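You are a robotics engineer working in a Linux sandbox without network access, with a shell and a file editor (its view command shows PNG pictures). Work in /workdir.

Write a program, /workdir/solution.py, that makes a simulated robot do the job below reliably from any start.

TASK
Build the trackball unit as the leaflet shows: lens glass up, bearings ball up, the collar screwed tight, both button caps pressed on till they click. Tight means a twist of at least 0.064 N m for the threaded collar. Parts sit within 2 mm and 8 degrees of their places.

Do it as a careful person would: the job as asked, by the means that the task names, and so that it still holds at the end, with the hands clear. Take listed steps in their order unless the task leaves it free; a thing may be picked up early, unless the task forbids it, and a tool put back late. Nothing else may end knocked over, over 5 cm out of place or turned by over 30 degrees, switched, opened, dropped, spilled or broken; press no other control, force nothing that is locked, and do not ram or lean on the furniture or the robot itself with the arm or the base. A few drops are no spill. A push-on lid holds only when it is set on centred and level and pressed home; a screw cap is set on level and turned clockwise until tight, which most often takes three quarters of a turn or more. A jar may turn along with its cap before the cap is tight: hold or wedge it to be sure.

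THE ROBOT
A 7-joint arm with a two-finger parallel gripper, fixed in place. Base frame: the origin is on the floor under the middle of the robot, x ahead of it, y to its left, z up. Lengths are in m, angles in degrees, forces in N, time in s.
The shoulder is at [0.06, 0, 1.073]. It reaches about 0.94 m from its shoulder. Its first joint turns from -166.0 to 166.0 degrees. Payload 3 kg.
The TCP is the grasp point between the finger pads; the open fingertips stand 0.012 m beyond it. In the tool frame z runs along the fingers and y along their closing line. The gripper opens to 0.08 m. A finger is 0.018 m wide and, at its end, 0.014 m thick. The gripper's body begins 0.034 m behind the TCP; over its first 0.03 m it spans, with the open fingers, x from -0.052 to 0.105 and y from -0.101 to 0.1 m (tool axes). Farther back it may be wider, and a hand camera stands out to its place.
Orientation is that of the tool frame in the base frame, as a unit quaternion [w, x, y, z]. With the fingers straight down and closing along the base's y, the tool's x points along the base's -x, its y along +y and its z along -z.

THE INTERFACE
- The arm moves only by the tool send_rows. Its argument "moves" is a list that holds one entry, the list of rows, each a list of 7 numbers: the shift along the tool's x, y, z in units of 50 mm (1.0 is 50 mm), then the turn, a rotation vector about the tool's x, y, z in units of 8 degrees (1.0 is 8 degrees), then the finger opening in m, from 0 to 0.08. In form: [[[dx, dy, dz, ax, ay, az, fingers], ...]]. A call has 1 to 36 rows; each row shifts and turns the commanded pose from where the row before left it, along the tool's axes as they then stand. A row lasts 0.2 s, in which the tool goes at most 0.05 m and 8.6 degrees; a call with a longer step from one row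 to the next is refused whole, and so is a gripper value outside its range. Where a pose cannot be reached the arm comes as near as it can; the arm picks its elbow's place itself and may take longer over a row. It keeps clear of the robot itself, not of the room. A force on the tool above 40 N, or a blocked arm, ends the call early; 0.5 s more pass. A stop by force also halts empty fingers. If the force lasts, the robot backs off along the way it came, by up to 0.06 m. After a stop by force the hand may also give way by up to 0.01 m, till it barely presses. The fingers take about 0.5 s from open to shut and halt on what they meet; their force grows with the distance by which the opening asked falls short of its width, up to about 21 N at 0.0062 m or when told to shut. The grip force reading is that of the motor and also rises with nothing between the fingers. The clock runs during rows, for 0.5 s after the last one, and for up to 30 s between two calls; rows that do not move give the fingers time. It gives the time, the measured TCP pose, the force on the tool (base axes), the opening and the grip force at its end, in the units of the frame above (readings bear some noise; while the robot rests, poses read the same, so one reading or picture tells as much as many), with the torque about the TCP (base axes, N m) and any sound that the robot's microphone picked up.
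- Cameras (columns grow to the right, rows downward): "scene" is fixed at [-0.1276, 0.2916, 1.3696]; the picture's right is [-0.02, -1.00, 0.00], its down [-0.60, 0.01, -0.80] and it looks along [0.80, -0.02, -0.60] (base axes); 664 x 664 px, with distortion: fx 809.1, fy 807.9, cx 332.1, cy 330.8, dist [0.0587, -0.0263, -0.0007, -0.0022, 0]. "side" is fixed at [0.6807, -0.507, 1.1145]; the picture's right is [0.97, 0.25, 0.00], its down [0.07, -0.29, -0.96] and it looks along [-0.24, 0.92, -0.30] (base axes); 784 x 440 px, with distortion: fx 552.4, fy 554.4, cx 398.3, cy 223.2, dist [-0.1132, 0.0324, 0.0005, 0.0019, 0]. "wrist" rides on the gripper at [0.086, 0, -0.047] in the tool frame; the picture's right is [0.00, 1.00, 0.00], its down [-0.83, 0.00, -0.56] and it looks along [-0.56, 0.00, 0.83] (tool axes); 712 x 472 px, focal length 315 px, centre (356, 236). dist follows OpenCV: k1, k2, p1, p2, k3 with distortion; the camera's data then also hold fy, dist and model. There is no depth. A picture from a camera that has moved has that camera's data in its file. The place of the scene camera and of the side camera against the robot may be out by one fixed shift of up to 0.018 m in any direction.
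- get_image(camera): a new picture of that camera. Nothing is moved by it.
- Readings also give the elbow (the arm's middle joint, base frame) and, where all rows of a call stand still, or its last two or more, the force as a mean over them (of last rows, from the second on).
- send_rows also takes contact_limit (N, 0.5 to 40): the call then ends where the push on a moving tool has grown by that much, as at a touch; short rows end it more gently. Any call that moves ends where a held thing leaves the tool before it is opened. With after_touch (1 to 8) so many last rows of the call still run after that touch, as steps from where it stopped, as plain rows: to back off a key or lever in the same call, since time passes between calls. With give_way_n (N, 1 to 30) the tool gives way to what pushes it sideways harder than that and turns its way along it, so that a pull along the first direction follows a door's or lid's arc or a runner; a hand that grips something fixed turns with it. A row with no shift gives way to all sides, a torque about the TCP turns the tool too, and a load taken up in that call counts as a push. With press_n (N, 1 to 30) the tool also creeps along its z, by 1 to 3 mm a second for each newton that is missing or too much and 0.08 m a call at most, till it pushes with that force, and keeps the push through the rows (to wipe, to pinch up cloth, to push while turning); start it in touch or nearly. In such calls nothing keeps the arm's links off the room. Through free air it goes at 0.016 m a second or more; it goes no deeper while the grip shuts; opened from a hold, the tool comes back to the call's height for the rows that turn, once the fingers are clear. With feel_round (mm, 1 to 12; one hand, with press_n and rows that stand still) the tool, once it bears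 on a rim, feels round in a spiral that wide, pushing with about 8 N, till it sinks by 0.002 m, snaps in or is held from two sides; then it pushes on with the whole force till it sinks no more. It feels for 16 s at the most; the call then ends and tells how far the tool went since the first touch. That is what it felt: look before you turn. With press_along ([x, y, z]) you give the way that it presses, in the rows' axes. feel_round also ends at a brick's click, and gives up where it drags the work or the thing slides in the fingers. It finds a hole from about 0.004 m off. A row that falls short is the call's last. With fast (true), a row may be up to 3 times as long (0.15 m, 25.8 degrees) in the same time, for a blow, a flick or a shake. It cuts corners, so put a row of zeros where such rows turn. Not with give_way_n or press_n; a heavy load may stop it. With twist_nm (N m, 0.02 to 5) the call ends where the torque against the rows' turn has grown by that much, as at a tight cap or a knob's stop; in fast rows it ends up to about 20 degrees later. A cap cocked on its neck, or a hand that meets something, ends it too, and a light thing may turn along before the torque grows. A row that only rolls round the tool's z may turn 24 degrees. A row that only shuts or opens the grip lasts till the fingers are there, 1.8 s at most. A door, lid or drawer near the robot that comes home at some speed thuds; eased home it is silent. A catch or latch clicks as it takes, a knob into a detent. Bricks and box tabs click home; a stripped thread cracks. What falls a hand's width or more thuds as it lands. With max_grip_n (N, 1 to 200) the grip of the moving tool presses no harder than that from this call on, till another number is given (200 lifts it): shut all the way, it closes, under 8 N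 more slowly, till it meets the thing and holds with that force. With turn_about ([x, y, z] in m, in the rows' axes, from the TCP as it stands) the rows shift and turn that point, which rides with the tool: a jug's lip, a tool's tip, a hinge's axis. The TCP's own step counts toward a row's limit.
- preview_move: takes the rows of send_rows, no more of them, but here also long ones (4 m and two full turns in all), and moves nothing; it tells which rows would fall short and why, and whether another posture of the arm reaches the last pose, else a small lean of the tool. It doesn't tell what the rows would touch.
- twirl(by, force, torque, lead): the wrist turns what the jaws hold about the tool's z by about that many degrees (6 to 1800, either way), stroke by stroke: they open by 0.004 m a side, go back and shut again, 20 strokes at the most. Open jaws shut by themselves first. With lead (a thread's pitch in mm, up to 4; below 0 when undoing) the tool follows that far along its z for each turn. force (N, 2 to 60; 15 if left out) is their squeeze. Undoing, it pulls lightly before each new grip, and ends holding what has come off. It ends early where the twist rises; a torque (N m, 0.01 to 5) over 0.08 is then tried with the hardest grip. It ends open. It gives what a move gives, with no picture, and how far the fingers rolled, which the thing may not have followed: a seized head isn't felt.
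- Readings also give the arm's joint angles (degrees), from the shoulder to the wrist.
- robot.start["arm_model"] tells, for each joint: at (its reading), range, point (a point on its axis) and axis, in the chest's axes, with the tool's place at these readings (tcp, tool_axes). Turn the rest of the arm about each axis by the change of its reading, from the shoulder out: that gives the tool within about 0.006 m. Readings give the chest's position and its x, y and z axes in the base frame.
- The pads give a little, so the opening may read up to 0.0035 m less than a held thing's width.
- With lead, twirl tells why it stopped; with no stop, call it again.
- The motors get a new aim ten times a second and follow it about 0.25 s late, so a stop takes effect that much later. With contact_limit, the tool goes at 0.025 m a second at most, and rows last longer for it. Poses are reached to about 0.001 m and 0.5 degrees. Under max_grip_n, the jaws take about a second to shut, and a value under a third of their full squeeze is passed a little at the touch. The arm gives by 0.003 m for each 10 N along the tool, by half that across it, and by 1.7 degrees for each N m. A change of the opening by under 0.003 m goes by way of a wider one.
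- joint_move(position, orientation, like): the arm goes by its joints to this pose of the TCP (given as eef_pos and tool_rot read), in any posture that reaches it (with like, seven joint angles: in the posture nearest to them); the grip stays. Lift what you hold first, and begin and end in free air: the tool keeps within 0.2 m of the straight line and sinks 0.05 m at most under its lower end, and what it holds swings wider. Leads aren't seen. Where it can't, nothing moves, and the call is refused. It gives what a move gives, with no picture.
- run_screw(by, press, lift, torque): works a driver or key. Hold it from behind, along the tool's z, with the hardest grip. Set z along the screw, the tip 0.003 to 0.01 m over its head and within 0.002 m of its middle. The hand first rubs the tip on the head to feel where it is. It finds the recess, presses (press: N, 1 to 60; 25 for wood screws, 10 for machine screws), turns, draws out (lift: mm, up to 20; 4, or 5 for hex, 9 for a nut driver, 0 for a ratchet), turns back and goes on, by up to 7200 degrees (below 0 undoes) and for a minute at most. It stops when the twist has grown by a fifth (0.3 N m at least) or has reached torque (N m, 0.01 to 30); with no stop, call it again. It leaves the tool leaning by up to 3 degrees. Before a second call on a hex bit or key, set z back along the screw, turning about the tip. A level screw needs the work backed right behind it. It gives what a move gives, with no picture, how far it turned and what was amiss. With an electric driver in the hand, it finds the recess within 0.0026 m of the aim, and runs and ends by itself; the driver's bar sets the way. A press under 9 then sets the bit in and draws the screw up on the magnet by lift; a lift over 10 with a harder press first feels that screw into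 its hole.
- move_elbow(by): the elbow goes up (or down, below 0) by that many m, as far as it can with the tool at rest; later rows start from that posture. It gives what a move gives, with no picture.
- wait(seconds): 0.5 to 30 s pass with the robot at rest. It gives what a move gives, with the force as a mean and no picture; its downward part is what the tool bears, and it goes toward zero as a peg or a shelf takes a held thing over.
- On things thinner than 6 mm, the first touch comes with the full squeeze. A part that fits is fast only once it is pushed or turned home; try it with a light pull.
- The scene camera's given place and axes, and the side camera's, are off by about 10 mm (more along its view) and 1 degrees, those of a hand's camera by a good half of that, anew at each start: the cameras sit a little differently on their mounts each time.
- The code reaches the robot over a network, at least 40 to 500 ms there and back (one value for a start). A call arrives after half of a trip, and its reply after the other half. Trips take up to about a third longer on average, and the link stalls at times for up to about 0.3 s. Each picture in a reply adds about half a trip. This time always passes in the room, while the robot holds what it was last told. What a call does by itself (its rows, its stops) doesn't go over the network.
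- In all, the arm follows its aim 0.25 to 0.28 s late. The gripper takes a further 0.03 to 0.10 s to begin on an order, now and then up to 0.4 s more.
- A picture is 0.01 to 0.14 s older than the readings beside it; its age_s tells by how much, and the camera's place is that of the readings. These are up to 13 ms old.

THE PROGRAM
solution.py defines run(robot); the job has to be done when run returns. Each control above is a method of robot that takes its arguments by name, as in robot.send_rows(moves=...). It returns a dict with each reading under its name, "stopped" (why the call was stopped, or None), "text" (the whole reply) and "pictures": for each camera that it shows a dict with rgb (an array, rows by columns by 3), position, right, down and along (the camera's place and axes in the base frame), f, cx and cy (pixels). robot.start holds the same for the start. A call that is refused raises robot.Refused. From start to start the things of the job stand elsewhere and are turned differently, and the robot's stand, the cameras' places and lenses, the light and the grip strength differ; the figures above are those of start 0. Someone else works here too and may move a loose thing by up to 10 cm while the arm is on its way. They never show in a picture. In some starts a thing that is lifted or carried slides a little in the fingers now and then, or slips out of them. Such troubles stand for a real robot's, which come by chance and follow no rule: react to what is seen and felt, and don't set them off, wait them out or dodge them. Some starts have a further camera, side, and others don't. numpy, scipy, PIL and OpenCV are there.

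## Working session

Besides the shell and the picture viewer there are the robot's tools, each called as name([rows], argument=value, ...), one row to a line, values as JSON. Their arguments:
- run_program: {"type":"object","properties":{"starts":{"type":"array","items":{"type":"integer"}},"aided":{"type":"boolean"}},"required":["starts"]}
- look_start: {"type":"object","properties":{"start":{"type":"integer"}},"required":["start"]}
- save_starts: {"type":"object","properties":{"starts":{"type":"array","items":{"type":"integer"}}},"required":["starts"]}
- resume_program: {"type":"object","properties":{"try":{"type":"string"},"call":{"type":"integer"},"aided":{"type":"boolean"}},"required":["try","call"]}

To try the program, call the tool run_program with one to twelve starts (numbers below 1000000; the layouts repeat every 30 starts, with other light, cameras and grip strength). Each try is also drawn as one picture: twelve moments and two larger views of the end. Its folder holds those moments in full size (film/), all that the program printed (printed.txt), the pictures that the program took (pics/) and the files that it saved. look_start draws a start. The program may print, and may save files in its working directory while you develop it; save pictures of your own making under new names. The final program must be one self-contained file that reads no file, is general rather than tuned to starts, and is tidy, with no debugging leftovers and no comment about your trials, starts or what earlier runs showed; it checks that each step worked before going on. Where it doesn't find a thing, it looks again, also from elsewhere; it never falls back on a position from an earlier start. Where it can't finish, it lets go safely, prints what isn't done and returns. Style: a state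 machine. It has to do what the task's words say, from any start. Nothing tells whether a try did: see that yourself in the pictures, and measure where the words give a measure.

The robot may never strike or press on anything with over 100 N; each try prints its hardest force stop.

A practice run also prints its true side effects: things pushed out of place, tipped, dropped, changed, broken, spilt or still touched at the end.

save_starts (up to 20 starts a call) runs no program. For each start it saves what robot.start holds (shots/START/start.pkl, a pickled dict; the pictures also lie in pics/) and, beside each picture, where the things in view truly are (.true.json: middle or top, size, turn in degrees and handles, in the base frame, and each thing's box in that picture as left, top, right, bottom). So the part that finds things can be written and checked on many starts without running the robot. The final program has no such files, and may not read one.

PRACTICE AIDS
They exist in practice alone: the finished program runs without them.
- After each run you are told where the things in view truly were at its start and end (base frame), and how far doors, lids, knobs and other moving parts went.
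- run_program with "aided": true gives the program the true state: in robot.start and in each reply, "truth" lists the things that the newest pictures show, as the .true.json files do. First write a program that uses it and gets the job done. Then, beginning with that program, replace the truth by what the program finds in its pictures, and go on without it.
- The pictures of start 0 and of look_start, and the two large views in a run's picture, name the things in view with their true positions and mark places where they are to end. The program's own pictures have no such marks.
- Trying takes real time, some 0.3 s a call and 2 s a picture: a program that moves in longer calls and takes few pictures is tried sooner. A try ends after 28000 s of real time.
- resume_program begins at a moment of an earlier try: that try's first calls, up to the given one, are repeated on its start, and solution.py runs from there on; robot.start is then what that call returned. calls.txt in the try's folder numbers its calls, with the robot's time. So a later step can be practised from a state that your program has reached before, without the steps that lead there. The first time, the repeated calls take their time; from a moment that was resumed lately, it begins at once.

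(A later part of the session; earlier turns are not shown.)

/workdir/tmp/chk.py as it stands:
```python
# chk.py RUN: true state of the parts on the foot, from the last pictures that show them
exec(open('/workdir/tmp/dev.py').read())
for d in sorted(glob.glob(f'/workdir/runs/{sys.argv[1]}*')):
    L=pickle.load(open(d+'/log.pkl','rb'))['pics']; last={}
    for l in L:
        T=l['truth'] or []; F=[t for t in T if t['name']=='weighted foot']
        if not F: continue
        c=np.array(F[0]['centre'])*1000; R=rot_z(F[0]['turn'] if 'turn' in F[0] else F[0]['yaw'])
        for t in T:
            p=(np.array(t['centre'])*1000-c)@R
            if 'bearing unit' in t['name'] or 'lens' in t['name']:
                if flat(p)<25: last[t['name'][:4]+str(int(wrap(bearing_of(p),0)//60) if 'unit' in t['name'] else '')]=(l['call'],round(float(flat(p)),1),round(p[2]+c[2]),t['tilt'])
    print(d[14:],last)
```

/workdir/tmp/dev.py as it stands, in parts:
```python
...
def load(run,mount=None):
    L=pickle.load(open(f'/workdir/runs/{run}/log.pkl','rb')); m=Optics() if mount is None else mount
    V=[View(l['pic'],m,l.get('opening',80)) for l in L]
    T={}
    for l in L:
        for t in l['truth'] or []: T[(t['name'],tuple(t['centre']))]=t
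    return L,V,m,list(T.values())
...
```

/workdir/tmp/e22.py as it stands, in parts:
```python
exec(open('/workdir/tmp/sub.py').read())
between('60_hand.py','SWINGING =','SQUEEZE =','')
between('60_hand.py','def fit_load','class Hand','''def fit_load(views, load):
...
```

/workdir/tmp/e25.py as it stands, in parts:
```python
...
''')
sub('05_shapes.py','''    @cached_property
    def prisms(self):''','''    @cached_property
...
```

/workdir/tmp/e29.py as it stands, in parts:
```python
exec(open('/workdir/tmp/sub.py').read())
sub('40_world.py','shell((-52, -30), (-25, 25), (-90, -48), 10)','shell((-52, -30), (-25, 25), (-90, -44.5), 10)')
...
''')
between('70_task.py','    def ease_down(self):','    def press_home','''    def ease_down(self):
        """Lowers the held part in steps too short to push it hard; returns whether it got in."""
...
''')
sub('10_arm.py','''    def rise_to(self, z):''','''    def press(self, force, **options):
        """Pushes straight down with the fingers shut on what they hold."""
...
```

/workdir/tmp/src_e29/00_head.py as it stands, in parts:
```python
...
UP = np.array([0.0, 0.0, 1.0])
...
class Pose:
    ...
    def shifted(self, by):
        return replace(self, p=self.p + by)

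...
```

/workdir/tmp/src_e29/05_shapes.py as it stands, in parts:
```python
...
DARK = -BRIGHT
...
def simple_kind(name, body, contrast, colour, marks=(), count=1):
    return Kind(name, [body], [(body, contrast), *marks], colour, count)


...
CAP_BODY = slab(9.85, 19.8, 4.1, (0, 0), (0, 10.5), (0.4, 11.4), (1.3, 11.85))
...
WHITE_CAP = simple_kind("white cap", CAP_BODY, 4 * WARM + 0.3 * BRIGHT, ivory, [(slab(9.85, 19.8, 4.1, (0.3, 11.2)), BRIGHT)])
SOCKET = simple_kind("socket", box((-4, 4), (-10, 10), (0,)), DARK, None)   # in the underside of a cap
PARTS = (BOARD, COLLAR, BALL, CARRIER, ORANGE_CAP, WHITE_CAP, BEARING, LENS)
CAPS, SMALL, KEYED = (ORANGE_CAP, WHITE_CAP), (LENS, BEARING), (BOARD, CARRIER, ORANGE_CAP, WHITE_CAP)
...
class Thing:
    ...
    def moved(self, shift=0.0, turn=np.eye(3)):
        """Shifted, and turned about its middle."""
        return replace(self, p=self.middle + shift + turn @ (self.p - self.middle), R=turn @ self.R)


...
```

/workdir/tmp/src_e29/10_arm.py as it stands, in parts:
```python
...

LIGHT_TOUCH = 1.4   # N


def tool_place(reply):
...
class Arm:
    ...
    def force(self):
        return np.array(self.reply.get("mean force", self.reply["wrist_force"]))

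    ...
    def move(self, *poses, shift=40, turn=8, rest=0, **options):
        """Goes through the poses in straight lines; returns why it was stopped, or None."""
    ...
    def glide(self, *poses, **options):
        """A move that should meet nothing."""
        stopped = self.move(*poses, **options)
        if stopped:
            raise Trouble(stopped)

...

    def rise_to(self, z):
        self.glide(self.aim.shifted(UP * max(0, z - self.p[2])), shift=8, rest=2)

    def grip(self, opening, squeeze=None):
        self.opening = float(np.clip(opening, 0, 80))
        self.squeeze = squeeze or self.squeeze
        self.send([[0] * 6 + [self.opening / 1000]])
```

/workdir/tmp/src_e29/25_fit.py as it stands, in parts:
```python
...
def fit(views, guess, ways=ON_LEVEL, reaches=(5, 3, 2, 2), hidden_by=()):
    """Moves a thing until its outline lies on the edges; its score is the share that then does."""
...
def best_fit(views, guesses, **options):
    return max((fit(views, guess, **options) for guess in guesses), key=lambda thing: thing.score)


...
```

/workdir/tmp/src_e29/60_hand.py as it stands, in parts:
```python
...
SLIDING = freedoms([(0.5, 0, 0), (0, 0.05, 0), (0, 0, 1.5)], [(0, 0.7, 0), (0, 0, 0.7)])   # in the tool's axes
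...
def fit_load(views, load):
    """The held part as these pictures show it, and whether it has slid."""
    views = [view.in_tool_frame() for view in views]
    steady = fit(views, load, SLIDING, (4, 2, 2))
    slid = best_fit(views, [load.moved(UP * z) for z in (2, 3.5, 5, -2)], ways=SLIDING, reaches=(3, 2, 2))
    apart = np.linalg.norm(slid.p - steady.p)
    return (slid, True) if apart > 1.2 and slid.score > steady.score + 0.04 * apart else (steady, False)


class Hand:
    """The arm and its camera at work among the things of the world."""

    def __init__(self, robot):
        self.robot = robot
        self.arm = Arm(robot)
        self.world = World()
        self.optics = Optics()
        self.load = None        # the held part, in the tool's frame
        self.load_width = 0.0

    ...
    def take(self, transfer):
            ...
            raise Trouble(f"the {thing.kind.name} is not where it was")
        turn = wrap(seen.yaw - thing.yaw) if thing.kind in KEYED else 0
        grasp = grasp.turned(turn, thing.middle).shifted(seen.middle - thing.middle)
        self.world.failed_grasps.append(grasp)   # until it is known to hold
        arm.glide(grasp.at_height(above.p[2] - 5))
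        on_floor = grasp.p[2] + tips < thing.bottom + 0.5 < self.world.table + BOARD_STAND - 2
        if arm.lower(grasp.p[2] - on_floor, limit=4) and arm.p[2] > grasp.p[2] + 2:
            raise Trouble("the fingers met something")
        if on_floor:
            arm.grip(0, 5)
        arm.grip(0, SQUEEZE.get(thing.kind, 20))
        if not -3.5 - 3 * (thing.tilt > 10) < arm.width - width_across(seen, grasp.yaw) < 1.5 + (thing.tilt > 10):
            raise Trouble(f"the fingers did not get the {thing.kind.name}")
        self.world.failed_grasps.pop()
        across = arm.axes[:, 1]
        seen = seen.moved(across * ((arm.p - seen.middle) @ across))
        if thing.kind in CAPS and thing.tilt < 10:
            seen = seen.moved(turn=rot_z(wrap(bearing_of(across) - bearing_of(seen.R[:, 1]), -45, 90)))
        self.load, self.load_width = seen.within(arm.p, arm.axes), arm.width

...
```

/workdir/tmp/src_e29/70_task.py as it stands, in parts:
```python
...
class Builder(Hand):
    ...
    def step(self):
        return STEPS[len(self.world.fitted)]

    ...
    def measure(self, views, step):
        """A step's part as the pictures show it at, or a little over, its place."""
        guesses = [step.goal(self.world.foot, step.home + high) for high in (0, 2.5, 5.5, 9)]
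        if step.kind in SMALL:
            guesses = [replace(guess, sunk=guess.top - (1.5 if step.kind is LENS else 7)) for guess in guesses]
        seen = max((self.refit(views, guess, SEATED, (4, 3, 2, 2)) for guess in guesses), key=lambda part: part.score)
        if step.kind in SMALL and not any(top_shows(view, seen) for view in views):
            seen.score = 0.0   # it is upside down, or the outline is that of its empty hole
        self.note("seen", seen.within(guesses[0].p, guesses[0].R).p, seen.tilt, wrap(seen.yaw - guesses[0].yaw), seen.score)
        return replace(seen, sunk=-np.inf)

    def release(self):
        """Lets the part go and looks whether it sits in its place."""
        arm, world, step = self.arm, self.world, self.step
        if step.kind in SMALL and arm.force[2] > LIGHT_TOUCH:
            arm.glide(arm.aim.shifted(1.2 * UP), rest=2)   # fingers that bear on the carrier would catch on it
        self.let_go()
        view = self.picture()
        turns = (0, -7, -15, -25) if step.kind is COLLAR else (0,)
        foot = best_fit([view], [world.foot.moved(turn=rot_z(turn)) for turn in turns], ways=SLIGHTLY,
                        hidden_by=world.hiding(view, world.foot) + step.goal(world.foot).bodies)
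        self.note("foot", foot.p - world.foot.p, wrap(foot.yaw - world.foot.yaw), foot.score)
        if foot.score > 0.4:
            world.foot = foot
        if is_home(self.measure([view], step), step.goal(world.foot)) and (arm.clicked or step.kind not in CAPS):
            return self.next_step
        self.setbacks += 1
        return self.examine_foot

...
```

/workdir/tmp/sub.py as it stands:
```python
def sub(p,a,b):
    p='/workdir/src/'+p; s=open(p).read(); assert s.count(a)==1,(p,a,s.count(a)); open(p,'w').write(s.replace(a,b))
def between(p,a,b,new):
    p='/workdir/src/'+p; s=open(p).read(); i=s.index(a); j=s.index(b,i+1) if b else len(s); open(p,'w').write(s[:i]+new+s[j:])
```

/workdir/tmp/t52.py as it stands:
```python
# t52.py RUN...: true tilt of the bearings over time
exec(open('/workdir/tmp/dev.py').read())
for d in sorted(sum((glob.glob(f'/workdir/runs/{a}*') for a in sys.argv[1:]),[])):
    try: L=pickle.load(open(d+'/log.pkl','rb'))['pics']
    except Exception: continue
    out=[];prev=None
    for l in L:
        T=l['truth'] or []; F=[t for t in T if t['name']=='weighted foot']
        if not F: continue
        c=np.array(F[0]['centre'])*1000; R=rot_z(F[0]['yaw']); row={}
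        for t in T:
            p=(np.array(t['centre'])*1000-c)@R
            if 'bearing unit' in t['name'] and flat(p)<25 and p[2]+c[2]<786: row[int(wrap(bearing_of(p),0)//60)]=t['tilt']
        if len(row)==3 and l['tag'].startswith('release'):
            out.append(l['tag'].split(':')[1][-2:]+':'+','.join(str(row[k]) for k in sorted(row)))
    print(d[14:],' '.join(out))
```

```bash
cd /workdir && cat > tmp/e30.py <<'E'
exec(open('/workdir/tmp/sub.py').read())
sub('05_shapes.py','''SOCKET = ''','''SHADED_CAP = simple_kind("white cap in the hand's shadow", CAP_BODY, DARK, None)
SOCKET = ''')
between('60_hand.py','    steady = fit(views, load','\n\nclass Hand','''    looks = [load, replace(load, kind=SHADED_CAP)] if load.kind is WHITE_CAP else [load]
    steady = best_fit(views, looks, ways=SLIDING, reaches=(4, 2, 2))
    slid = best_fit(views, [look.moved(UP * z) for look in looks for z in (2, 3.5, 5, -2)],
                    ways=SLIDING, reaches=(3, 2, 2))
    apart = np.linalg.norm(slid.p - steady.p)
    has_slid = apart > 1.2 and slid.score > steady.score + 0.04 * apart
    return replace(slid if has_slid else steady, kind=load.kind), has_slid
''')
sub('60_hand.py','''        if on_floor:
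            arm.grip(0, 5)
''','''        if on_floor:
            arm.ease_off()
            arm.grip(0, 5)
''')
sub('10_arm.py','''    def rise_to(self, z):
''','''    def ease_off(self):
        """Takes the weight off fingertips that bear on something, since they would catch on it as they move."""
        if self.force[2] > LIGHT_TOUCH:
            self.glide(self.aim.shifted(UP * np.clip(GIVE * self.force[2], 0.8, 1.5)), rest=2)

    def rise_to(self, z):
''')
sub('10_arm.py','''LIGHT_TOUCH = 1.4   # N
''','''LIGHT_TOUCH = 1.4   # N
GIVE = 0.3          # mm that the arm gives for each N
''')
sub('70_task.py','''        if step.kind in SMALL and arm.force[2] > LIGHT_TOUCH:
            arm.glide(arm.aim.shifted(1.2 * UP), rest=2)   # fingers that bear on the carrier would catch on it
''','''        if step.kind in SMALL:
            arm.ease_off()
''')
E
python3 tmp/e30.py && python3 mk.py
```

```text
112734
```

run_program(starts=[147,148], aided=true)

```text
start 147: the program ran to its end; ended at 893 s after 380 calls; force stops 0; side effects: none; picture: runs/042_start147/film.png
truly, at the start (base frame, m): weighted foot middle [0.332, 0.517, 0.757], turned -50.0 degrees; blue sensor board middle [0.211, 0.734, 0.755], turned -25.0 degrees; bearing carrier middle [0.649, 0.495, 0.747], turned 145.0 degrees; lens barrel middle [0.398, 0.43, 0.747], turned -78.0 degrees; ball bearing unit middle [0.158, 0.785, 0.748], turned -177.0 degrees; ball bearing unit middle [0.263, 0.486, 0.748], turned 65.0 degrees; ball bearing unit middle [0.128, 0.556, 0.748], turned 20.0 degrees; red ball middle [0.183, 0.545, 0.757], turned -165.0 degrees; threaded collar middle [0.495, 0.445, 0.766], turned -134.0 degrees; button cap middle [0.445, 0.359,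 0.746], turned -132.0 degrees; button cap middle [0.536, 0.332, 0.746], turned -29.0 degrees
truly, at the end (base frame, m): weighted foot middle [0.332, 0.517, 0.757], turned -50.0 degrees; blue sensor board middle [0.331, 0.517, 0.766], turned -50.0 degrees; lens barrel middle [0.332, 0.517, 0.775], turned -22.0 degrees; ball bearing unit middle [0.334, 0.504, 0.782], turned 175.0 degrees; ball bearing unit middle [0.342, 0.525, 0.782], turned 66.0 degrees; ball bearing unit middle [0.319, 0.521, 0.782], turned 18.0 degrees; red ball middle [0.331, 0.517, 0.802], turned -165.0 degrees; threaded collar middle [0.332, 0.517, 0.782], turned -139.0 degrees; button cap middle [0.301, 0.553, 0.763], turned -50.0 degrees; button cap middle [0.362, 0.481, 0.763], turned -50.0 degrees; leaflet middle [0.48, 0.698, 0.873], turned -44.0 degrees; small parts tray middle [0.219, 0.686, 0.746], turned -45.0 degrees
insert: stopped in row 8: the held thing left the tool; the commanded pose is now the measured one
The trackball unit is built.

start 148: the program ran to its end; ended at 621 s after 329 calls; force stops 0; side effects: none; picture: runs/042_start148/film.png
truly, at the start (base frame, m): weighted foot middle [0.656, 0.488, 0.757], turned 105.0 degrees; blue sensor board middle [0.462, 0.639, 0.755], turned -23.0 degrees; bearing carrier middle [0.694, 0.226, 0.747], turned 123.0 degrees; lens barrel middle [0.58, 0.383, 0.747], turned 169.0 degrees; ball bearing unit middle [0.618, 0.341, 0.748], turned -86.0 degrees; ball bearing unit middle [0.565, 0.422, 0.748], turned -164.0 degrees; ball bearing unit middle [0.647, 0.356, 0.748], turned -121.0 degrees; red ball middle [0.41, 0.429, 0.757], turned 40.0 degrees; threaded collar middle [0.54, 0.313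, 0.766], turned -130.0 degrees; button cap middle [0.762, 0.279, 0.746], turned 103.0 degrees; button cap middle [0.804, 0.115, 0.746], turned -166.0 degrees
truly, at the end (base frame, m): weighted foot middle [0.645, 0.48, 0.757], turned 122.0 degrees; blue sensor board middle [0.646, 0.48, 0.766], turned 122.0 degrees; bearing carrier middle [0.645, 0.48, 0.772], turned 122.0 degrees; lens barrel middle [0.645, 0.48, 0.775], turned 112.0 degrees; ball bearing unit middle [0.645, 0.493, 0.782], turned -54.0 degrees; ball bearing unit middle [0.634, 0.473, 0.782], turned -160.0 degrees; ball bearing unit middle [0.657, 0.473, 0.782], turned -124.0 degrees; red ball middle [0.645, 0.48, 0.802], turned 43.0 degrees; threaded collar middle [0.645, 0.48, 0.782], turned -129.0 degrees; button cap middle [0.67, 0.44, 0.763], turned 122.0 degrees; button cap middle [0.621, 0.52, 0.763], turned 121.0 degrees; leaflet middle [0.78, 0.611, 0.873], turned -45.0 degrees; small parts tray middle [0.472, 0.591, 0.746], turned -43.0 degrees
The trackball unit is built.
```

```bash
cd /workdir; python3 tmp/t52.py 042; python3 tmp/drops.py 042; python3 tmp/chk.py 042; grep -h -E "twists|press |lowered" runs/042*/dev.log | cut -c1-330 | sed 's/np.float64//g'
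```

```text
042_start147 g5:0,0,0 l6:0,1,0 r7:0,0,0 p8:0,0,0 p9:0,0,0
042_start148 g5:0,0,0 l6:0,3,1 r7:0,2,0 p8:0,2,0 p9:0,2,0
042_start147 380 DONE
    board0 0+53 Wfpi[slip]RxOK  @45 [0, 0, 26] tilt 0 
    white cap9 349+30 fpirxOK  
042_start148 329 DONE
042_start147 {'lens': (379, 0.0, 775, 0), 'ball1': (379, 12.8, 782, 0), 'ball3': (379, 13.6, 782, 0), 'ball5': (379, 13.2, 782, 0)}
042_start148 {'lens': (328, 0.0, 775, 0), 'ball1': (328, 13.0, 782, 0), 'ball3': (328, 13.9, 782, 2), 'ball5': (328, 13.0, 782, 0)}
322 tighten:collar7 twists [0.0, 0.06, 0.09, 0.08, 0.07, 0.1, 0.1, 0.09, 0.12, 0.1, 0.13, 0.37]
345 insert:orange cap8 lowered 2.05 [-0.25, -0.52, 2.08]
346 insert:orange cap8 press False 6.75 [0.43, -0.12, 6.74] [-0.01, 2.55, -7.61] [-0.02, -0.01, 0.01] -4.36
369 insert:white cap9 lowered 1.21 [0.33, -0.3, 1.2]
370 insert:white cap9 press True 5.91 [1.01, 0.5, 5.89] [2.17, 1.29, -7.85] [0.07, -0.03, -0.03] -0.07
283 tighten:collar7 twists [0.0, 0.12, 0.09, 0.11, 0.1, 0.09, 0.14, 0.21]
304 insert:orange cap8 lowered 4.68 [0.56, 0.24, 4.66]
305 insert:orange cap8 press True 6.08 [0.65, 0.24, 6.06] [-2.75, -8.36, -12.91] [0.09, 0.02, 0.1] -4.15
324 insert:white cap9 lowered 4.83 [0.64, -0.34, 4.8]
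325 insert:white cap9 press True 6.03 [0.61, -0.17, 6.0] [-0.81, 7.48, -12.6] [-0.18, 0.07, 0.03] -3.80
```

```bash
cd /workdir && grep -E "^(34[3-9]|369|37[0-2]) " runs/042_start147/calls.log | cut -c1-460; grep -E "^(34[5-9]|37[0-9]) " runs/042_start147/dev.log | grep -v refit | cut -c1-200
```

```text
343 insert:orange cap8 4 {} 807.6 [363.0, 481.4, 782.7] [0.2, -0.1, 0.4] [-0.02, -0.02, 0.0] 0.0388 18.1 j [26, -24, 27] ['mean force: [0.14, -0.07, 0.04]']
344 insert:orange cap8 4 {} 809.4 [362.0, 481.5, 782.8] [0.0, -0.2, 0.2] [0.01, 0.02, -0.01] 0.0388 18.4 j [26, -24, 27] ['mean force: [-0.2, 0.08, -0.46]']
345 insert:orange cap8 5 {'contact_limit': 4} 811.2 [362.4, 481.4, 779.5] [-0.1, 0.4, 0.7] [0.01, 0.0, 0.01] 0.0388 18.4 j [26, -25, 26] ["stopped in row 4: the force on the tool changed by as much as was asked; the commanded pose now lies on the row's line, as far along as the tool got"]
346 insert:orange cap8 6 {'press_n': 15, 'press_along': [0.07695418950116834, -0.00023627076629817792, 0.9970346016534949], 'feel_round': 3} 813.8 [362.3, 480.9, 774.8] [0.1, 0.5, 0.0] [-0.01, 0.02, -0.01] 0.0388 18.4 j [26, -25, 26] ['mean force: [-1.56, -2.1, 7.59]', 'the tool went since the first touch: [-0.0004, -0.0007, -0.0043]', 'stopped in row 6: it sank and bears again, or is held from two sides; the commanded pose is now the measured one']
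347 release:orange cap8 1 {} 815.4 [362.4, 481.0, 774.8] [-0.4, -1.0, 0.5] [-0.02, 0.05, -0.01] 0.049 0.1 j [26, -25, 26] ['mean force: [-0.29, 0.05, 0.11]', 'heard: snap']
348 release:orange cap8 5 {} 817.6 [362.1, 481.4, 791.0] [0.5, 0.1, 0.3] [0.03, 0.03, 0.02] 0.049 0.1 j [27, -24, 27] ['mean force: [0.13, 0.03, 0.19]']
369 insert:white cap9 5 {'contact_limit': 4} 864.0 [302.6, 552.6, 779.1] [0.4, -0.6, -0.1] [0.01, 0.02, 0.0] 0.0387 18.1 j [22, -25, 32] ["stopped in row 3: the force on the tool changed by as much as was asked; the commanded pose now lies on the row's line, as far along as the tool got"]
370 insert:white cap9 6 {'press_n': 15, 'press_along': [0.007123729298286665, 0.0011179575176143309, 0.9999740009879622], 'feel_round': 3} 867.1 [302.4, 551.6, 774.4] [1.0, -0.4, 0.4] [0.07, -0.03, 0.03] 0.0387 18.2 j [22, -26, 33] ['mean force: [0.48, -2.55, 7.83]', 'the tool went since the first touch: [-0.0002, -0.0008, -0.0045]', 'heard: snap', 'stopped in row 6: it sank and bears again, or is held from two sides; the commanded pose is now the measured
371 release:white cap9 1 {} 868.5 [302.4, 551.6, 774.4] [-0.1, 0.1, 0.4] [-0.01, 0.0, 0.02] 0.0491 0.0 j [22, -26, 33] ['mean force: [-0.15, 0.48, 0.0]']
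372 release:white cap9 5 {} 870.4 [302.6, 551.9, 792.1] [0.6, -0.4, -0.8] [-0.01, 0.01, -0.01] 0.0491 0.0 j [23, -25, 34] ['mean force: [-0.07, -0.23, -0.08]']
345 insert:orange cap8 lowered 2.05 [-0.25, -0.52, 2.08]
346 insert:orange cap8 press False 6.75 [0.43, -0.12, 6.74] [-0.01, 2.55, -7.61] [-0.02, -0.01, 0.01] -4.36
346 release:orange cap8 >> t=813.8 real=535 cpu=56
349 release:orange cap8 foot [-0.23, 0.32, 0.0] -0.33 0.78
349 release:orange cap8 seen [0.14, 0.09, 0.03] 2.02 0.10 0.87
349 next_step:orange cap8 >> t=817.6 real=538 cpu=57
349 find_part:white cap9 >> t=817.6 real=538 cpu=57
370 insert:white cap9 press True 5.91 [1.01, 0.5, 5.89] [2.17, 1.29, -7.85] [0.07, -0.03, -0.03] -0.07
370 release:white cap9 >> t=867.1 real=566 cpu=59
373 release:white cap9 foot [-0.12, -0.42, 0.0] 0.55 0.92
373 release:white cap9 seen [0.0, 0.0, 0.0] 0.00 0.00 0.00
373 examine_foot:white cap9 >> t=870.4 real=569 cpu=59
379 examine_foot:white cap9 foot [0.1, -0.19, 0.0] 0.05 0.67
379 examine_foot:white cap9 seen [0.07, -0.07, 0.05] 1.63 0.08 0.80
379 next_step:white cap9 >> t=889.3 real=578 cpu=60
379 finish:end10 >> t=889.3 real=578 cpu=60
```

run_program(starts=[149,150,151,152,153,154,155,156,157,158,159,160], aided=true)

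```text
start 149: the program ran to its end; ended at 681 s after 343 calls; force stops 0; side effects: none; picture: runs/043_start149/film.png
truly, at the start (base frame, m): weighted foot middle [0.428, 0.433, 0.757], turned 137.0 degrees; blue sensor board middle [0.374, 0.702, 0.755], turned -28.0 degrees; bearing carrier middle [0.628, 0.27, 0.747], turned -40.0 degrees; lens barrel middle [0.51, 0.558, 0.747], turned -97.0 degrees; ball bearing unit middle [0.498, 0.496, 0.748], turned 12.0 degrees; ball bearing unit middle [0.477, 0.539, 0.748], turned 147.0 degrees; ball bearing unit middle [0.397, 0.653, 0.752], turned 90.0 degrees; red ball middle [0.434, 0.769, 0.757], turned -148.0 degrees; threaded collar middle [0.597, 0.392, 0.766], turned -117.0 degrees; button cap middle [0.681, 0.335, 0.746], turned -94.0 degrees; button cap middle [0.761, 0.264, 0.746], turned 30.0 degrees
truly, at the end (base frame, m): weighted foot middle [0.427, 0.433, 0.757], turned 137.0 degrees; blue sensor board middle [0.428, 0.433, 0.766], turned 137.0 degrees; bearing carrier middle [0.427, 0.433, 0.772], turned 137.0 degrees; lens barrel middle [0.427, 0.433, 0.775], turned -108.0 degrees; ball bearing unit middle [0.418, 0.423, 0.782], turned -10.0 degrees; ball bearing unit middle [0.441, 0.43, 0.782], turned 126.0 degrees; ball bearing unit middle [0.423, 0.446, 0.782], turned 104.0 degrees; red ball middle [0.427, 0.433, 0.801], turned 108.0 degrees; threaded collar middle [0.427, 0.433, 0.782], turned -121.0 degrees; button cap middle [0.462, 0.401, 0.763], turned -44.0 degrees; button cap middle [0.393, 0.465, 0.763], turned -43.0 degrees; small parts tray middle [0.38, 0.654, 0.746], turned -48.0 degrees; leaflet middle [0.692, 0.675, 0.873], turned -44.0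 degrees
The trackball unit is built.

start 150: the program ran to its end; ended at 667 s after 336 calls; force stops 0; side effects: none; picture: runs/043_start150/film.png
truly, at the start (base frame, m): weighted foot middle [0.545, 0.311, 0.757], turned -52.0 degrees; blue sensor board middle [0.435, 0.516, 0.755], turned -22.0 degrees; bearing carrier middle [0.651, 0.224, 0.747], turned 173.0 degrees; lens barrel middle [0.408, 0.433, 0.751], turned 70.0 degrees; ball bearing unit middle [0.397, 0.292, 0.748], turned -163.0 degrees; ball bearing unit middle [0.549, 0.204, 0.748], turned 12.0 degrees; ball bearing unit middle [0.42, 0.27, 0.748], turned 105.0 degrees; red ball middle [0.364, 0.368, 0.757], turned 116.0 degrees; threaded collar middle [0.718, 0.269, 0.766], turned 57.0 degrees; button cap middle [0.759, 0.098, 0.746], turned -60.0 degrees; button cap middle [0.641, 0.374, 0.746], turned 42.0 degrees; small parts tray middle [0.446, 0.468, 0.746], turned -42.0 degrees; leaflet middle [0.734, 0.487, 0.873], turned -50.0 degrees
truly, at the end (base frame, m): weighted foot middle [0.545, 0.311, 0.757], turned -52.0 degrees; blue sensor board middle [0.545, 0.311, 0.766], turned -52.0 degrees; bearing carrier middle [0.545, 0.311, 0.772], turned -52.0 degrees; lens barrel middle [0.545, 0.311, 0.775], turned 65.0 degrees; ball bearing unit middle [0.547, 0.297, 0.782], turned -164.0 degrees; ball bearing unit middle [0.556, 0.319, 0.782], turned 8.0 degrees; ball bearing unit middle [0.533, 0.315, 0.782], turned 102.0 degrees; red ball middle [0.545, 0.311, 0.802], turned 115.0 degrees; threaded collar middle [0.545, 0.311, 0.782], turned 55.0 degrees; button cap middle [0.516, 0.348, 0.763], turned -52.0 degrees; button cap middle [0.574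, 0.274, 0.763], turned -52.0 degrees; small parts tray middle [0.446, 0.468, 0.746], turned -42.0 degrees; leaflet middle [0.734, 0.487, 0.873], turned -50.0 degrees
The trackball unit is built.

start 151: the program ran to its end; ended at 909 s after 462 calls; force stops 0; side effects: none; picture: runs/043_start151/film.png
truly, at the start (base frame, m): weighted foot middle [0.626, 0.56, 0.757], turned 61.0 degrees; blue sensor board middle [0.403, 0.687, 0.755], turned -2.0 degrees; bearing carrier middle [0.575, 0.409, 0.747], turned -53.0 degrees; lens barrel middle [0.476, 0.734, 0.746], turned -33.0 degrees; ball bearing unit middle [0.518, 0.501, 0.748], turned 59.0 degrees; ball bearing unit middle [0.554, 0.461, 0.748], turned 5.0 degrees; ball bearing unit middle [0.447, 0.627, 0.752], turned -34.0 degrees; red ball middle [0.67, 0.338, 0.757], turned 104.0 degrees; threaded collar middle [0.782, 0.444, 0.766], turned -171.0 degrees; button cap middle [0.741, 0.299, 0.746], turned 70.0 degrees; button cap middle [0.656, 0.42, 0.746], turned 165.0 degrees; small parts tray middle [0.429, 0.646, 0.746], turned -22.0 degrees
truly, at the end (base frame, m): weighted foot middle [0.584, 0.534, 0.757], turned 78.0 degrees; blue sensor board middle [0.584, 0.533, 0.766], turned 78.0 degrees; bearing carrier middle [0.584, 0.533, 0.772], turned 78.0 degrees; lens barrel middle [0.584, 0.534, 0.775], turned -32.0 degrees; ball bearing unit middle [0.571, 0.536, 0.782], turned 58.0 degrees; ball bearing unit middle [0.588, 0.521, 0.782], turned 34.0 degrees; ball bearing unit middle [0.593, 0.543, 0.782], turned -34.0 degrees; red ball middle [0.584, 0.533, 0.802], turned 103.0 degrees; threaded collar middle [0.584, 0.534, 0.782], turned 145.0 degrees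; button cap middle [0.574, 0.488, 0.763], turned 78.0 degrees; button cap middle [0.593, 0.58, 0.763], turned 78.0 degrees; small parts tray middle [0.429, 0.646, 0.746], turned -22.0 degrees; leaflet middle [0.78, 0.681, 0.873], turned -45.0 degrees
The trackball unit is built.

start 152: the program ran to its end; ended at 826 s after 412 calls; force stops 0; side effects: none; picture: runs/043_start152/film.png
truly, at the start (base frame, m): weighted foot middle [0.482, 0.445, 0.757], turned -70.0 degrees; blue sensor board middle [0.321, 0.699, 0.755], turned -23.0 degrees; bearing carrier middle [0.664, 0.422, 0.747], turned -20.0 degrees; lens barrel middle [0.357, 0.429, 0.747], turned 179.0 degrees; ball bearing unit middle [0.423, 0.714, 0.748], turned 59.0 degrees; ball bearing unit middle [0.536, 0.518, 0.748], turned -9.0 degrees; ball bearing unit middle [0.402, 0.338, 0.748], turned 32.0 degrees; red ball middle [0.585, 0.501, 0.757], turned -177.0 degrees; threaded collar middle [0.286, 0.508, 0.766], turned -147.0 degrees; button cap middle [0.659, 0.28, 0.746], turned 49.0 degrees; button cap middle [0.528, 0.574, 0.746], turned -68.0 degrees; small parts tray middle [0.331, 0.651, 0.746], turned -43.0 degrees; leaflet middle [0.639, 0.681, 0.873], turned -45.0 degrees
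truly, at the end (base frame, m): weighted foot middle [0.482, 0.445, 0.757], turned -80.0 degrees; blue sensor board middle [0.482, 0.445, 0.766], turned -80.0 degrees; bearing carrier middle [0.482, 0.445, 0.772], turned -80.0 degrees; lens barrel middle [0.481, 0.445, 0.775], turned -157.0 degrees; ball bearing unit middle [0.477, 0.432, 0.782], turned 67.0 degrees; ball bearing unit middle [0.495, 0.447, 0.782], turned -23.0 degrees; ball bearing unit middle [0.473, 0.455, 0.782], turned 25.0 degrees; red ball middle [0.482, 0.445, 0.802], turned 173.0 degrees; threaded collar middle [0.482, 0.445, 0.782], turned -156.0 degrees; button cap middle [0.474, 0.491, 0.763], turned 100.0 degrees; button cap middle [0.49, 0.398, 0.763], turned -80.0 degrees; leaflet middle [0.639, 0.681, 0.873], turned -45.0 degrees; small parts tray middle [0.331, 0.651, 0.746], turned -43.0 degrees
The trackball unit is built.

start 153: the program ran to its end; ended at 735 s after 354 calls; force stops 0; side effects: none; picture: runs/043_start153/film.png
truly, at the start (base frame, m): weighted foot middle [0.472, 0.493, 0.757], turned -137.0 degrees; blue sensor board middle [0.342, 0.649, 0.755], turned -22.0 degrees; bearing carrier middle [0.35, 0.422, 0.747], turned 1.0 degrees; lens barrel middle [0.288, 0.478, 0.747], turned -50.0 degrees; ball bearing unit middle [0.557, 0.281, 0.748], turned -119.0 degrees; ball bearing unit middle [0.611, 0.307, 0.748], turned -101.0 degrees; ball bearing unit middle [0.556, 0.481, 0.748], turned -66.0 degrees; red ball middle [0.364, 0.53, 0.761], turned 112.0 degrees; threaded collar middle [0.516, 0.365, 0.766], turned -101.0 degrees; button cap middle [0.606, 0.438, 0.746], turned 41.0 degrees; button cap middle [0.778, 0.289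, 0.746], turned -16.0 degrees; small parts tray middle [0.354, 0.601, 0.746], turned -42.0 degrees
truly, at the end (base frame, m): weighted foot middle [0.472, 0.493, 0.757], turned -137.0 degrees; blue sensor board middle [0.471, 0.493, 0.766], turned -137.0 degrees; bearing carrier middle [0.471, 0.493, 0.772], turned -137.0 degrees; lens barrel middle [0.471, 0.493, 0.775], turned -47.0 degrees; ball bearing unit middle [0.475, 0.506, 0.782], turned -157.0 degrees; ball bearing unit middle [0.48, 0.483, 0.782], turned 29.0 degrees; red ball middle [0.471, 0.493, 0.802], turned 115.0 degrees; threaded collar middle [0.472, 0.493, 0.782], turned -98.0 degrees; button cap middle [0.506, 0.525, 0.763], turned -137.0 degrees; button cap middle [0.438, 0.461, 0.763], turned 43.0 degrees; leaflet middle [0.686, 0.585, 0.873], turned -47.0 degrees; small parts tray middle [0.354, 0.601, 0.746], turned -42.0 degrees
The trackball unit is built.

start 154: the program ran to its end; ended at 747 s after 332 calls; force stops 0; side effects: none; picture: runs/043_start154/film.png
truly, at the start (base frame, m): weighted foot middle [0.522, 0.343, 0.757], turned 67.0 degrees; blue sensor board middle [0.414, 0.6, 0.755], turned -27.0 degrees; bearing carrier middle [0.528, 0.155, 0.747], turned 23.0 degrees; lens barrel middle [0.456, 0.481, 0.751], turned 45.0 degrees; ball bearing unit middle [0.33, 0.349, 0.748], turned -48.0 degrees; ball bearing unit middle [0.272, 0.626, 0.748], turned -118.0 degrees; ball bearing unit middle [0.365, 0.389, 0.748], turned 79.0 degrees; red ball middle [0.311, 0.694, 0.757], turned -50.0 degrees; threaded collar middle [0.61, 0.26, 0.766], turned 179.0 degrees; button cap middle [0.59, 0.108, 0.746], turned -108.0 degrees; button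 cap middle [0.809, 0.167, 0.746], turned -164.0 degrees; small parts tray middle [0.421, 0.551, 0.746], turned -47.0 degrees
truly, at the end (base frame, m): weighted foot middle [0.521, 0.343, 0.757], turned 67.0 degrees; blue sensor board middle [0.521, 0.343, 0.766], turned 67.0 degrees; bearing carrier middle [0.521, 0.343, 0.772], turned 67.0 degrees; lens barrel middle [0.521, 0.343, 0.775], turned 128.0 degrees; ball bearing unit middle [0.522, 0.329, 0.782], turned -50.0 degrees; ball bearing unit middle [0.531, 0.351, 0.782], turned -122.0 degrees; ball bearing unit middle [0.508, 0.348, 0.782], turned 78.0 degrees; red ball middle [0.521, 0.343, 0.802], turned -53.0 degrees; threaded collar middle [0.521, 0.343, 0.782], turned -162.0 degrees; button cap middle [0.503, 0.299, 0.763], turned -113.0 degrees; button cap middle [0.539, 0.386, 0.763], turned -113.0 degrees; small parts tray middle [0.421, 0.551, 0.746], turned -47.0 degrees; leaflet middle [0.674, 0.575, 0.873], turned -45.0 degrees
The trackball unit is built.

start 155: the program ran to its end; ended at 728 s after 349 calls; force stops 0; side effects: none; picture: runs/043_start155/film.png
truly, at the start (base frame, m): weighted foot middle [0.39, 0.586, 0.757], turned 165.0 degrees; blue sensor board middle [0.093, 0.543, 0.755], turned 28.0 degrees; bearing carrier middle [0.705, 0.452, 0.747], turned 84.0 degrees; lens barrel middle [0.126, 0.742, 0.747], turned 97.0 degrees; ball bearing unit middle [0.34, 0.496, 0.748], turned -30.0 degrees; ball bearing unit middle [0.413, 0.494, 0.748], turned 138.0 degrees; ball bearing unit middle [0.268, 0.645, 0.748], turned -168.0 degrees; red ball middle [0.544, 0.579, 0.757], turned -20.0 degrees; threaded collar middle [0.547, 0.423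, 0.766], turned -78.0 degrees; button cap middle [0.32, 0.404, 0.746], turned -73.0 degrees; button cap middle [0.499, 0.513, 0.746], turned 16.0 degrees; small parts tray middle [0.137, 0.521, 0.746], turned 8.0 degrees
truly, at the end (base frame, m): weighted foot middle [0.39, 0.586, 0.757], turned 164.0 degrees; blue sensor board middle [0.39, 0.586, 0.766], turned 165.0 degrees; bearing carrier middle [0.39, 0.586, 0.772], turned 165.0 degrees; lens barrel middle [0.39, 0.586, 0.775], turned 119.0 degrees; ball bearing unit middle [0.381, 0.596, 0.782], turned -82.0 degrees; ball bearing unit middle [0.403, 0.59, 0.782], turned 173.0 degrees; ball bearing unit middle [0.386, 0.573, 0.782], turned -173.0 degrees; red ball middle [0.39, 0.586, 0.802], turned -21.0 degrees; threaded collar middle [0.39, 0.586, 0.782], turned -78.0 degrees; button cap middle [0.435, 0.573, 0.763], turned -16.0 degrees; button cap middle [0.345, 0.599, 0.763], turned -16.0 degrees; leaflet middle [0.37, 0.784, 0.873], turned 0.0 degrees; small parts tray middle [0.137, 0.521, 0.746], turned 8.0 degrees
The trackball unit is built.

start 156: the program ran to its end; ended at 777 s after 368 calls; force stops 0; side effects: none; picture: runs/043_start156/film.png
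truly, at the start (base frame, m): weighted foot middle [0.55, 0.383, 0.757], turned 92.0 degrees; blue sensor board middle [0.317, 0.699, 0.755], turned -25.0 degrees; bearing carrier middle [0.3, 0.455, 0.747], turned 135.0 degrees; lens barrel middle [0.398, 0.738, 0.747], turned -162.0 degrees; ball bearing unit middle [0.279, 0.582, 0.748], turned 40.0 degrees; ball bearing unit middle [0.512, 0.619, 0.748], turned 158.0 degrees; ball bearing unit middle [0.296, 0.785, 0.748], turned 148.0 degrees; red ball middle [0.246, 0.663, 0.761], turned -69.0 degrees; threaded collar middle [0.421, 0.442, 0.766], turned 5.0 degrees; button cap middle [0.709, 0.299, 0.746], turned -44.0 degrees; button cap middle [0.628, 0.187, 0.746], turned -140.0 degrees
truly, at the end (base frame, m): weighted foot middle [0.551, 0.383, 0.757], turned 86.0 degrees; blue sensor board middle [0.551, 0.383, 0.766], turned 86.0 degrees; bearing carrier middle [0.551, 0.383, 0.772], turned 86.0 degrees; lens barrel middle [0.551, 0.383, 0.775], turned 149.0 degrees; ball bearing unit middle [0.557, 0.371, 0.782], turned 19.0 degrees; ball bearing unit middle [0.538, 0.384, 0.782], turned 119.0 degrees; ball bearing unit middle [0.559, 0.394, 0.782], turned 136.0 degrees; red ball middle [0.551, 0.383, 0.802], turned -73.0 degrees; threaded collar middle [0.551, 0.383, 0.782], turned 0.0 degrees; button cap middle [0.547, 0.336, 0.763], turned -94.0 degrees; button cap middle [0.554, 0.43, 0.763], turned -94.0 degrees; leaflet middle [0.639, 0.681, 0.873], turned -45.0 degrees; small parts tray middle [0.325, 0.651, 0.746], turned -45.0 degrees
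The trackball unit is built.

start 157: the program ran to its end; ended at 661 s after 386 calls; force stops 0; side effects: none; picture: runs/043_start157/film.png
truly, at the start (base frame, m): weighted foot middle [0.553, 0.527, 0.757], turned -115.0 degrees; blue sensor board middle [0.363, 0.679, 0.755], turned -22.0 degrees; bearing carrier middle [0.781, 0.234, 0.747], turned 131.0 degrees; lens barrel middle [0.516, 0.381, 0.747], turned -32.0 degrees; ball bearing unit middle [0.464, 0.628, 0.752], turned -29.0 degrees; ball bearing unit middle [0.427, 0.459, 0.748], turned 98.0 degrees; ball bearing unit middle [0.456, 0.706, 0.748], turned 139.0 degrees; red ball middle [0.58, 0.374, 0.757], turned 139.0 degrees; threaded collar middle [0.65, 0.419, 0.766], turned 58.0 degrees; button cap middle [0.601, 0.295, 0.746], turned -180.0 degrees; button cap middle [0.684, 0.491, 0.746], turned -101.0 degrees
truly, at the end (base frame, m): weighted foot middle [0.554, 0.528, 0.757], turned -120.0 degrees; blue sensor board middle [0.554, 0.527, 0.766], turned -119.0 degrees; bearing carrier middle [0.554, 0.527, 0.772], turned -119.0 degrees; lens barrel middle [0.553, 0.528, 0.775], turned -38.0 degrees; ball bearing unit middle [0.565, 0.521, 0.782], turned -40.0 degrees; ball bearing unit middle [0.553, 0.541, 0.782], turned 87.0 degrees; ball bearing unit middle [0.542, 0.521, 0.782], turned 112.0 degrees; red ball middle [0.554, 0.527, 0.802], turned 140.0 degrees; threaded collar middle [0.554, 0.528, 0.782], turned 53.0 degrees; button cap middle [0.577, 0.568, 0.763], turned -120.0 degrees; button cap middle [0.53, 0.487, 0.763], turned -120.0 degrees; leaflet middle [0.71, 0.681, 0.873], turned -45.0 degrees; small parts tray middle [0.374,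 0.632, 0.746], turned -42.0 degrees
The trackball unit is built.

start 158: the program ran to its end; ended at 803 s after 383 calls; force stops 0; side effects: none; picture: runs/043_start158/film.png
truly, at the start (base frame, m): weighted foot middle [0.603, 0.522, 0.757], turned 172.0 degrees; blue sensor board middle [0.365, 0.654, 0.755], turned -23.0 degrees; bearing carrier middle [0.726, 0.157, 0.747], turned -177.0 degrees; lens barrel middle [0.434, 0.784, 0.747], turned 3.0 degrees; ball bearing unit middle [0.541, 0.447, 0.748], turned 32.0 degrees; ball bearing unit middle [0.666, 0.445, 0.748], turned 63.0 degrees; ball bearing unit middle [0.47, 0.513, 0.748], turned -66.0 degrees; red ball middle [0.31, 0.768, 0.757], turned 52.0 degrees; threaded collar middle [0.464, 0.425, 0.766], turned -34.0 degrees; button cap middle [0.653, 0.307, 0.746], turned 26.0 degrees; button cap middle [0.718, 0.285, 0.746], turned -16.0 degrees; small parts tray middle [0.376, 0.606, 0.746], turned -43.0 degrees
truly, at the end (base frame, m): weighted foot middle [0.592, 0.512, 0.757], turned 172.0 degrees; blue sensor board middle [0.592, 0.512, 0.766], turned 172.0 degrees; bearing carrier middle [0.592, 0.513, 0.772], turned 172.0 degrees; lens barrel middle [0.592, 0.513, 0.775], turned 91.0 degrees; ball bearing unit middle [0.59, 0.5, 0.782], turned 65.0 degrees; ball bearing unit middle [0.604, 0.518, 0.782], turned 74.0 degrees; ball bearing unit middle [0.581, 0.521, 0.782], turned -54.0 degrees; red ball middle [0.592, 0.513, 0.802], turned 60.0 degrees; threaded collar middle [0.592, 0.512, 0.782], turned -32.0 degrees; button cap middle [0.639, 0.506, 0.763], turned -9.0 degrees; button cap middle [0.546, 0.519, 0.763], turned -8.0 degrees; leaflet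 middle [0.71, 0.681, 0.873], turned -45.0 degrees; small parts tray middle [0.376, 0.606, 0.746], turned -43.0 degrees
The trackball unit is built.

start 159: the program ran to its end; ended at 735 s after 355 calls; force stops 0; side effects: none; picture: runs/043_start159/film.png
truly, at the start (base frame, m): weighted foot middle [0.641, 0.048, 0.757], turned 146.0 degrees; blue sensor board middle [0.768, 0.27, 0.755], turned -70.0 degrees; bearing carrier middle [0.614, 0.181, 0.747], turned -77.0 degrees; lens barrel middle [0.587, 0.251, 0.747], turned -11.0 degrees; ball bearing unit middle [0.719, 0.36, 0.748], turned -150.0 degrees; ball bearing unit middle [0.65, -0.086, 0.748], turned 13.0 degrees; ball bearing unit middle [0.664, -0.042, 0.748], turned 114.0 degrees; red ball middle [0.633, 0.312, 0.757], turned -90.0 degrees; threaded collar middle [0.726, -0.147, 0.766], turned -11.0 degrees; button cap middle [0.792, -0.251, 0.746], turned 14.0 degrees; button cap middle [0.794, 0.056, 0.746], turned 174.0 degrees
truly, at the end (base frame, m): weighted foot middle [0.641, 0.048, 0.757], turned 145.0 degrees; blue sensor board middle [0.64, 0.048, 0.766], turned 145.0 degrees; bearing carrier middle [0.641, 0.048, 0.772], turned 145.0 degrees; lens barrel middle [0.64, 0.048, 0.775], turned -10.0 degrees; ball bearing unit middle [0.635, 0.06, 0.782], turned -156.0 degrees; ball bearing unit middle [0.654, 0.047, 0.782], turned 8.0 degrees; ball bearing unit middle [0.633, 0.037, 0.782], turned 99.0 degrees; red ball middle [0.641, 0.048, 0.802], turned -90.0 degrees; threaded collar middle [0.641, 0.048, 0.782], turned -11.0 degrees; button cap middle [0.679, 0.021, 0.763], turned 145.0 degrees; button cap middle [0.602, 0.075, 0.763],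 turned 146.0 degrees; small parts tray middle [0.74, 0.23, 0.746], turned -90.0 degrees; leaflet middle [0.957, 0.026, 0.873], turned -91.0 degrees
The trackball unit is built.

start 160: the program ran to its end; ended at 687 s after 357 calls; force stops 0; side effects: none; picture: runs/043_start160/film.png
truly, at the start (base frame, m): weighted foot middle [0.466, 0.51, 0.757], turned -108.0 degrees; blue sensor board middle [0.362, 0.711, 0.755], turned -22.0 degrees; bearing carrier middle [0.457, 0.341, 0.747], turned 53.0 degrees; lens barrel middle [0.317, 0.522, 0.747], turned 101.0 degrees; ball bearing unit middle [0.436, 0.696, 0.752], turned 29.0 degrees; ball bearing unit middle [0.439, 0.4, 0.748], turned -97.0 degrees; ball bearing unit middle [0.262, 0.581, 0.748], turned -62.0 degrees; red ball middle [0.366, 0.443, 0.757], turned -142.0 degrees; threaded collar middle [0.619, 0.354, 0.766], turned -104.0 degrees; button cap middle [0.521, 0.377, 0.746], turned -46.0 degrees; button cap middle [0.563, 0.439, 0.746], turned 61.0 degrees
truly, at the end (base frame, m): weighted foot middle [0.466, 0.51, 0.757], turned -108.0 degrees; blue sensor board middle [0.466, 0.51, 0.766], turned -107.0 degrees; bearing carrier middle [0.466, 0.51, 0.772], turned -107.0 degrees; lens barrel middle [0.466, 0.51, 0.775], turned 100.0 degrees; ball bearing unit middle [0.456, 0.501, 0.782], turned 47.0 degrees; ball bearing unit middle [0.478, 0.506, 0.782], turned -65.0 degrees; ball bearing unit middle [0.463, 0.523, 0.782], turned -60.0 degrees; red ball middle [0.466, 0.51, 0.802], turned -145.0 degrees; threaded collar middle [0.466, 0.51, 0.782], turned -108.0 degrees; button cap middle [0.481, 0.554, 0.763], turned -108.0 degrees; button cap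 middle [0.451, 0.465, 0.763], turned 72.0 degrees; small parts tray middle [0.373, 0.663, 0.746], turned -42.0 degrees; leaflet middle [0.639, 0.681, 0.873], turned -45.0 degrees
The trackball unit is built.
```

```bash
cd /workdir; python3 tmp/t52.py 043; python3 tmp/drops.py 043; grep -E "twists" runs/043*/dev.log | cut -c15-330 | sed 's/np.float64//g;s/\/dev.log//'; cp solution.py tmp/dev_e30.py; cp -r src tmp/src_e30
```

```text
043_start149 g5:0,0,0 l6:1,1,2 r7:8,7,10 p8:8,7,10 p9:8,7,10
043_start150 g5:0,0,0 l6:1,2,0 r7:0,0,0 p8:0,0,0 p9:0,0,0
043_start151 g5:0,0,0 l6:1,2,2 r7:0,2,1 p8:1,2,2 p9:1,2,2
043_start152 g5:0,0,0 l6:1,0,2 r7:0,0,0 p8:0,0,0 p9:0,0,0
043_start153 g5:0,0,0 l6:3,0,2 r7:1,0,0 p8:1,0,0 p9:1,0,0
043_start154 g5:0,0,0 l6:1,0,2 r7:0,0,1 p8:0,0,1 p9:0,0,1
043_start155 g5:0,0,0 l6:0,1,0 r7:0,0,0 p8:0,0,0 p9:0,0,0
043_start156 g5:0,0,0 l6:4,1,1 r7:1,0,2 p8:1,0,2 p9:1,0,2
043_start157 g5:0,0,0 l6:1,1,1 r7:0,0,0 p8:0,0,0 p9:0,0,0
043_start158 g5:0,0,0 l6:1,0,0 r7:0,0,0 p8:0,0,0 p9:0,0,0
043_start159 g5:0,0,0 l6:1,0,1 r7:0,0,0 p8:0,0,0 p9:0,0,0
043_start160 g5:0,0,0 l6:0,3,1 r7:0,3,0 p8:0,3,0 p9:0,3,0
043_start149 343 DONE
043_start150 336 DONE
043_start151 462 DONE
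    board0 0+85 WxxfpirOK  
    lens2 111+96 fpffpfpfpirOK  
    collar7 328+79 fpfpitrOK  
    orange cap8 407+29 fpirxOK  
043_start152 412 DONE
    white cap9 380+31 fpirxOK  
043_start153 354 DONE
043_start154 332 DONE
    orange cap8 277+30 fpirxOK  
043_start155 349 DONE
043_start156 368 DONE
    orange cap8 318+27 fpirxOK  
043_start157 386 DONE
043_start158 383 DONE
043_start159 355 DONE
043_start160 357 DONE
    white cap9 327+29 fpirxOK  
149:294 tighten:collar7 twists [0.0, 0.11, 0.12, 0.13, 0.07, 0.09, 0.1, 0.13, 0.14, 0.28]
150:269 tighten:collar7 twists [0.0, 0.04, 0.09, 0.06, 0.09, 0.04, 0.0, 0.04, 0.09, 0.11, 0.1, 0.11, 0.14, 0.1, 0.13, 0.12, 0.27]
151:404 tighten:collar7 twists [0.0, 0.07, 0.13, 0.11, 0.09, 0.08, 0.13, 0.11, 0.12, 0.15, 0.34]
152:335 tighten:collar7 twists [0.0, 0.1, 0.13, 0.11, 0.1, 0.13, 0.12, 0.11, 0.13, 0.12, 0.24]
153:285 tighten:collar7 twists [0.0, 0.1, 0.11, 0.06, 0.09, 0.1, 0.1, 0.09, 0.13, 0.12, 0.29]
154:274 tighten:collar7 twists [0.0, 0.1, 0.1, 0.11, 0.12, 0.12, 0.08, 0.11, 0.15, 0.15]
155:297 tighten:collar7 twists [0.0, 0.08, 0.05, 0.08, 0.12, 0.13, 0.14, 0.09, 0.1, 0.09, 0.14, 0.13, 0.1, 0.14, 0.06, 0.1, 0.1, -0.02, 0.14, 0.34]
156:315 tighten:collar7 twists [0.0, 0.11, 0.11, 0.09, 0.08, 0.09, 0.12, 0.11, 0.1, 0.12, 0.35]
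157:299 tighten:collar7 twists [0.0, -0.02, 0.01, 0.02, 0.02, -0.01, 0.04, -0.01, 0.0, -0.02, 0.06, 0.07, 0.02, 0.01, 0.05, 0.03, 0.07, 0.04, 0.05, 0.11, 0.05, 0.08, 0.05, 0.09, 0.08, 0.08, 0.07, 0.09, 0.08, 0.1, 0.1, 0.09, 0.03, 0.08, 0.11, 0.05, 0.12, 0.07]
157:332 tighten:collar7 twists [0.0, 0.1, 0.1, 0.12, 0.12, 0.13, 0.11, 0.09, 0.09, 0.19, 0.35]
158:335 tighten:collar7 twists [0.0, 0.06, 0.09, 0.12, 0.12, 0.0, 0.08, 0.14, 0.13, 0.09, 0.17, 0.25]
159:299 tighten:collar7 twists [0.0, 0.12, 0.11, 0.13, 0.13, 0.1, 0.17, 0.11, 0.08, 0.07, 0.28]
160:283 tighten:collar7 twists [0.0, 0.12, 0.1, 0.1, 0.09, 0.1, 0.11, 0.11, 0.08, 0.09, 0.18, 0.13]
```

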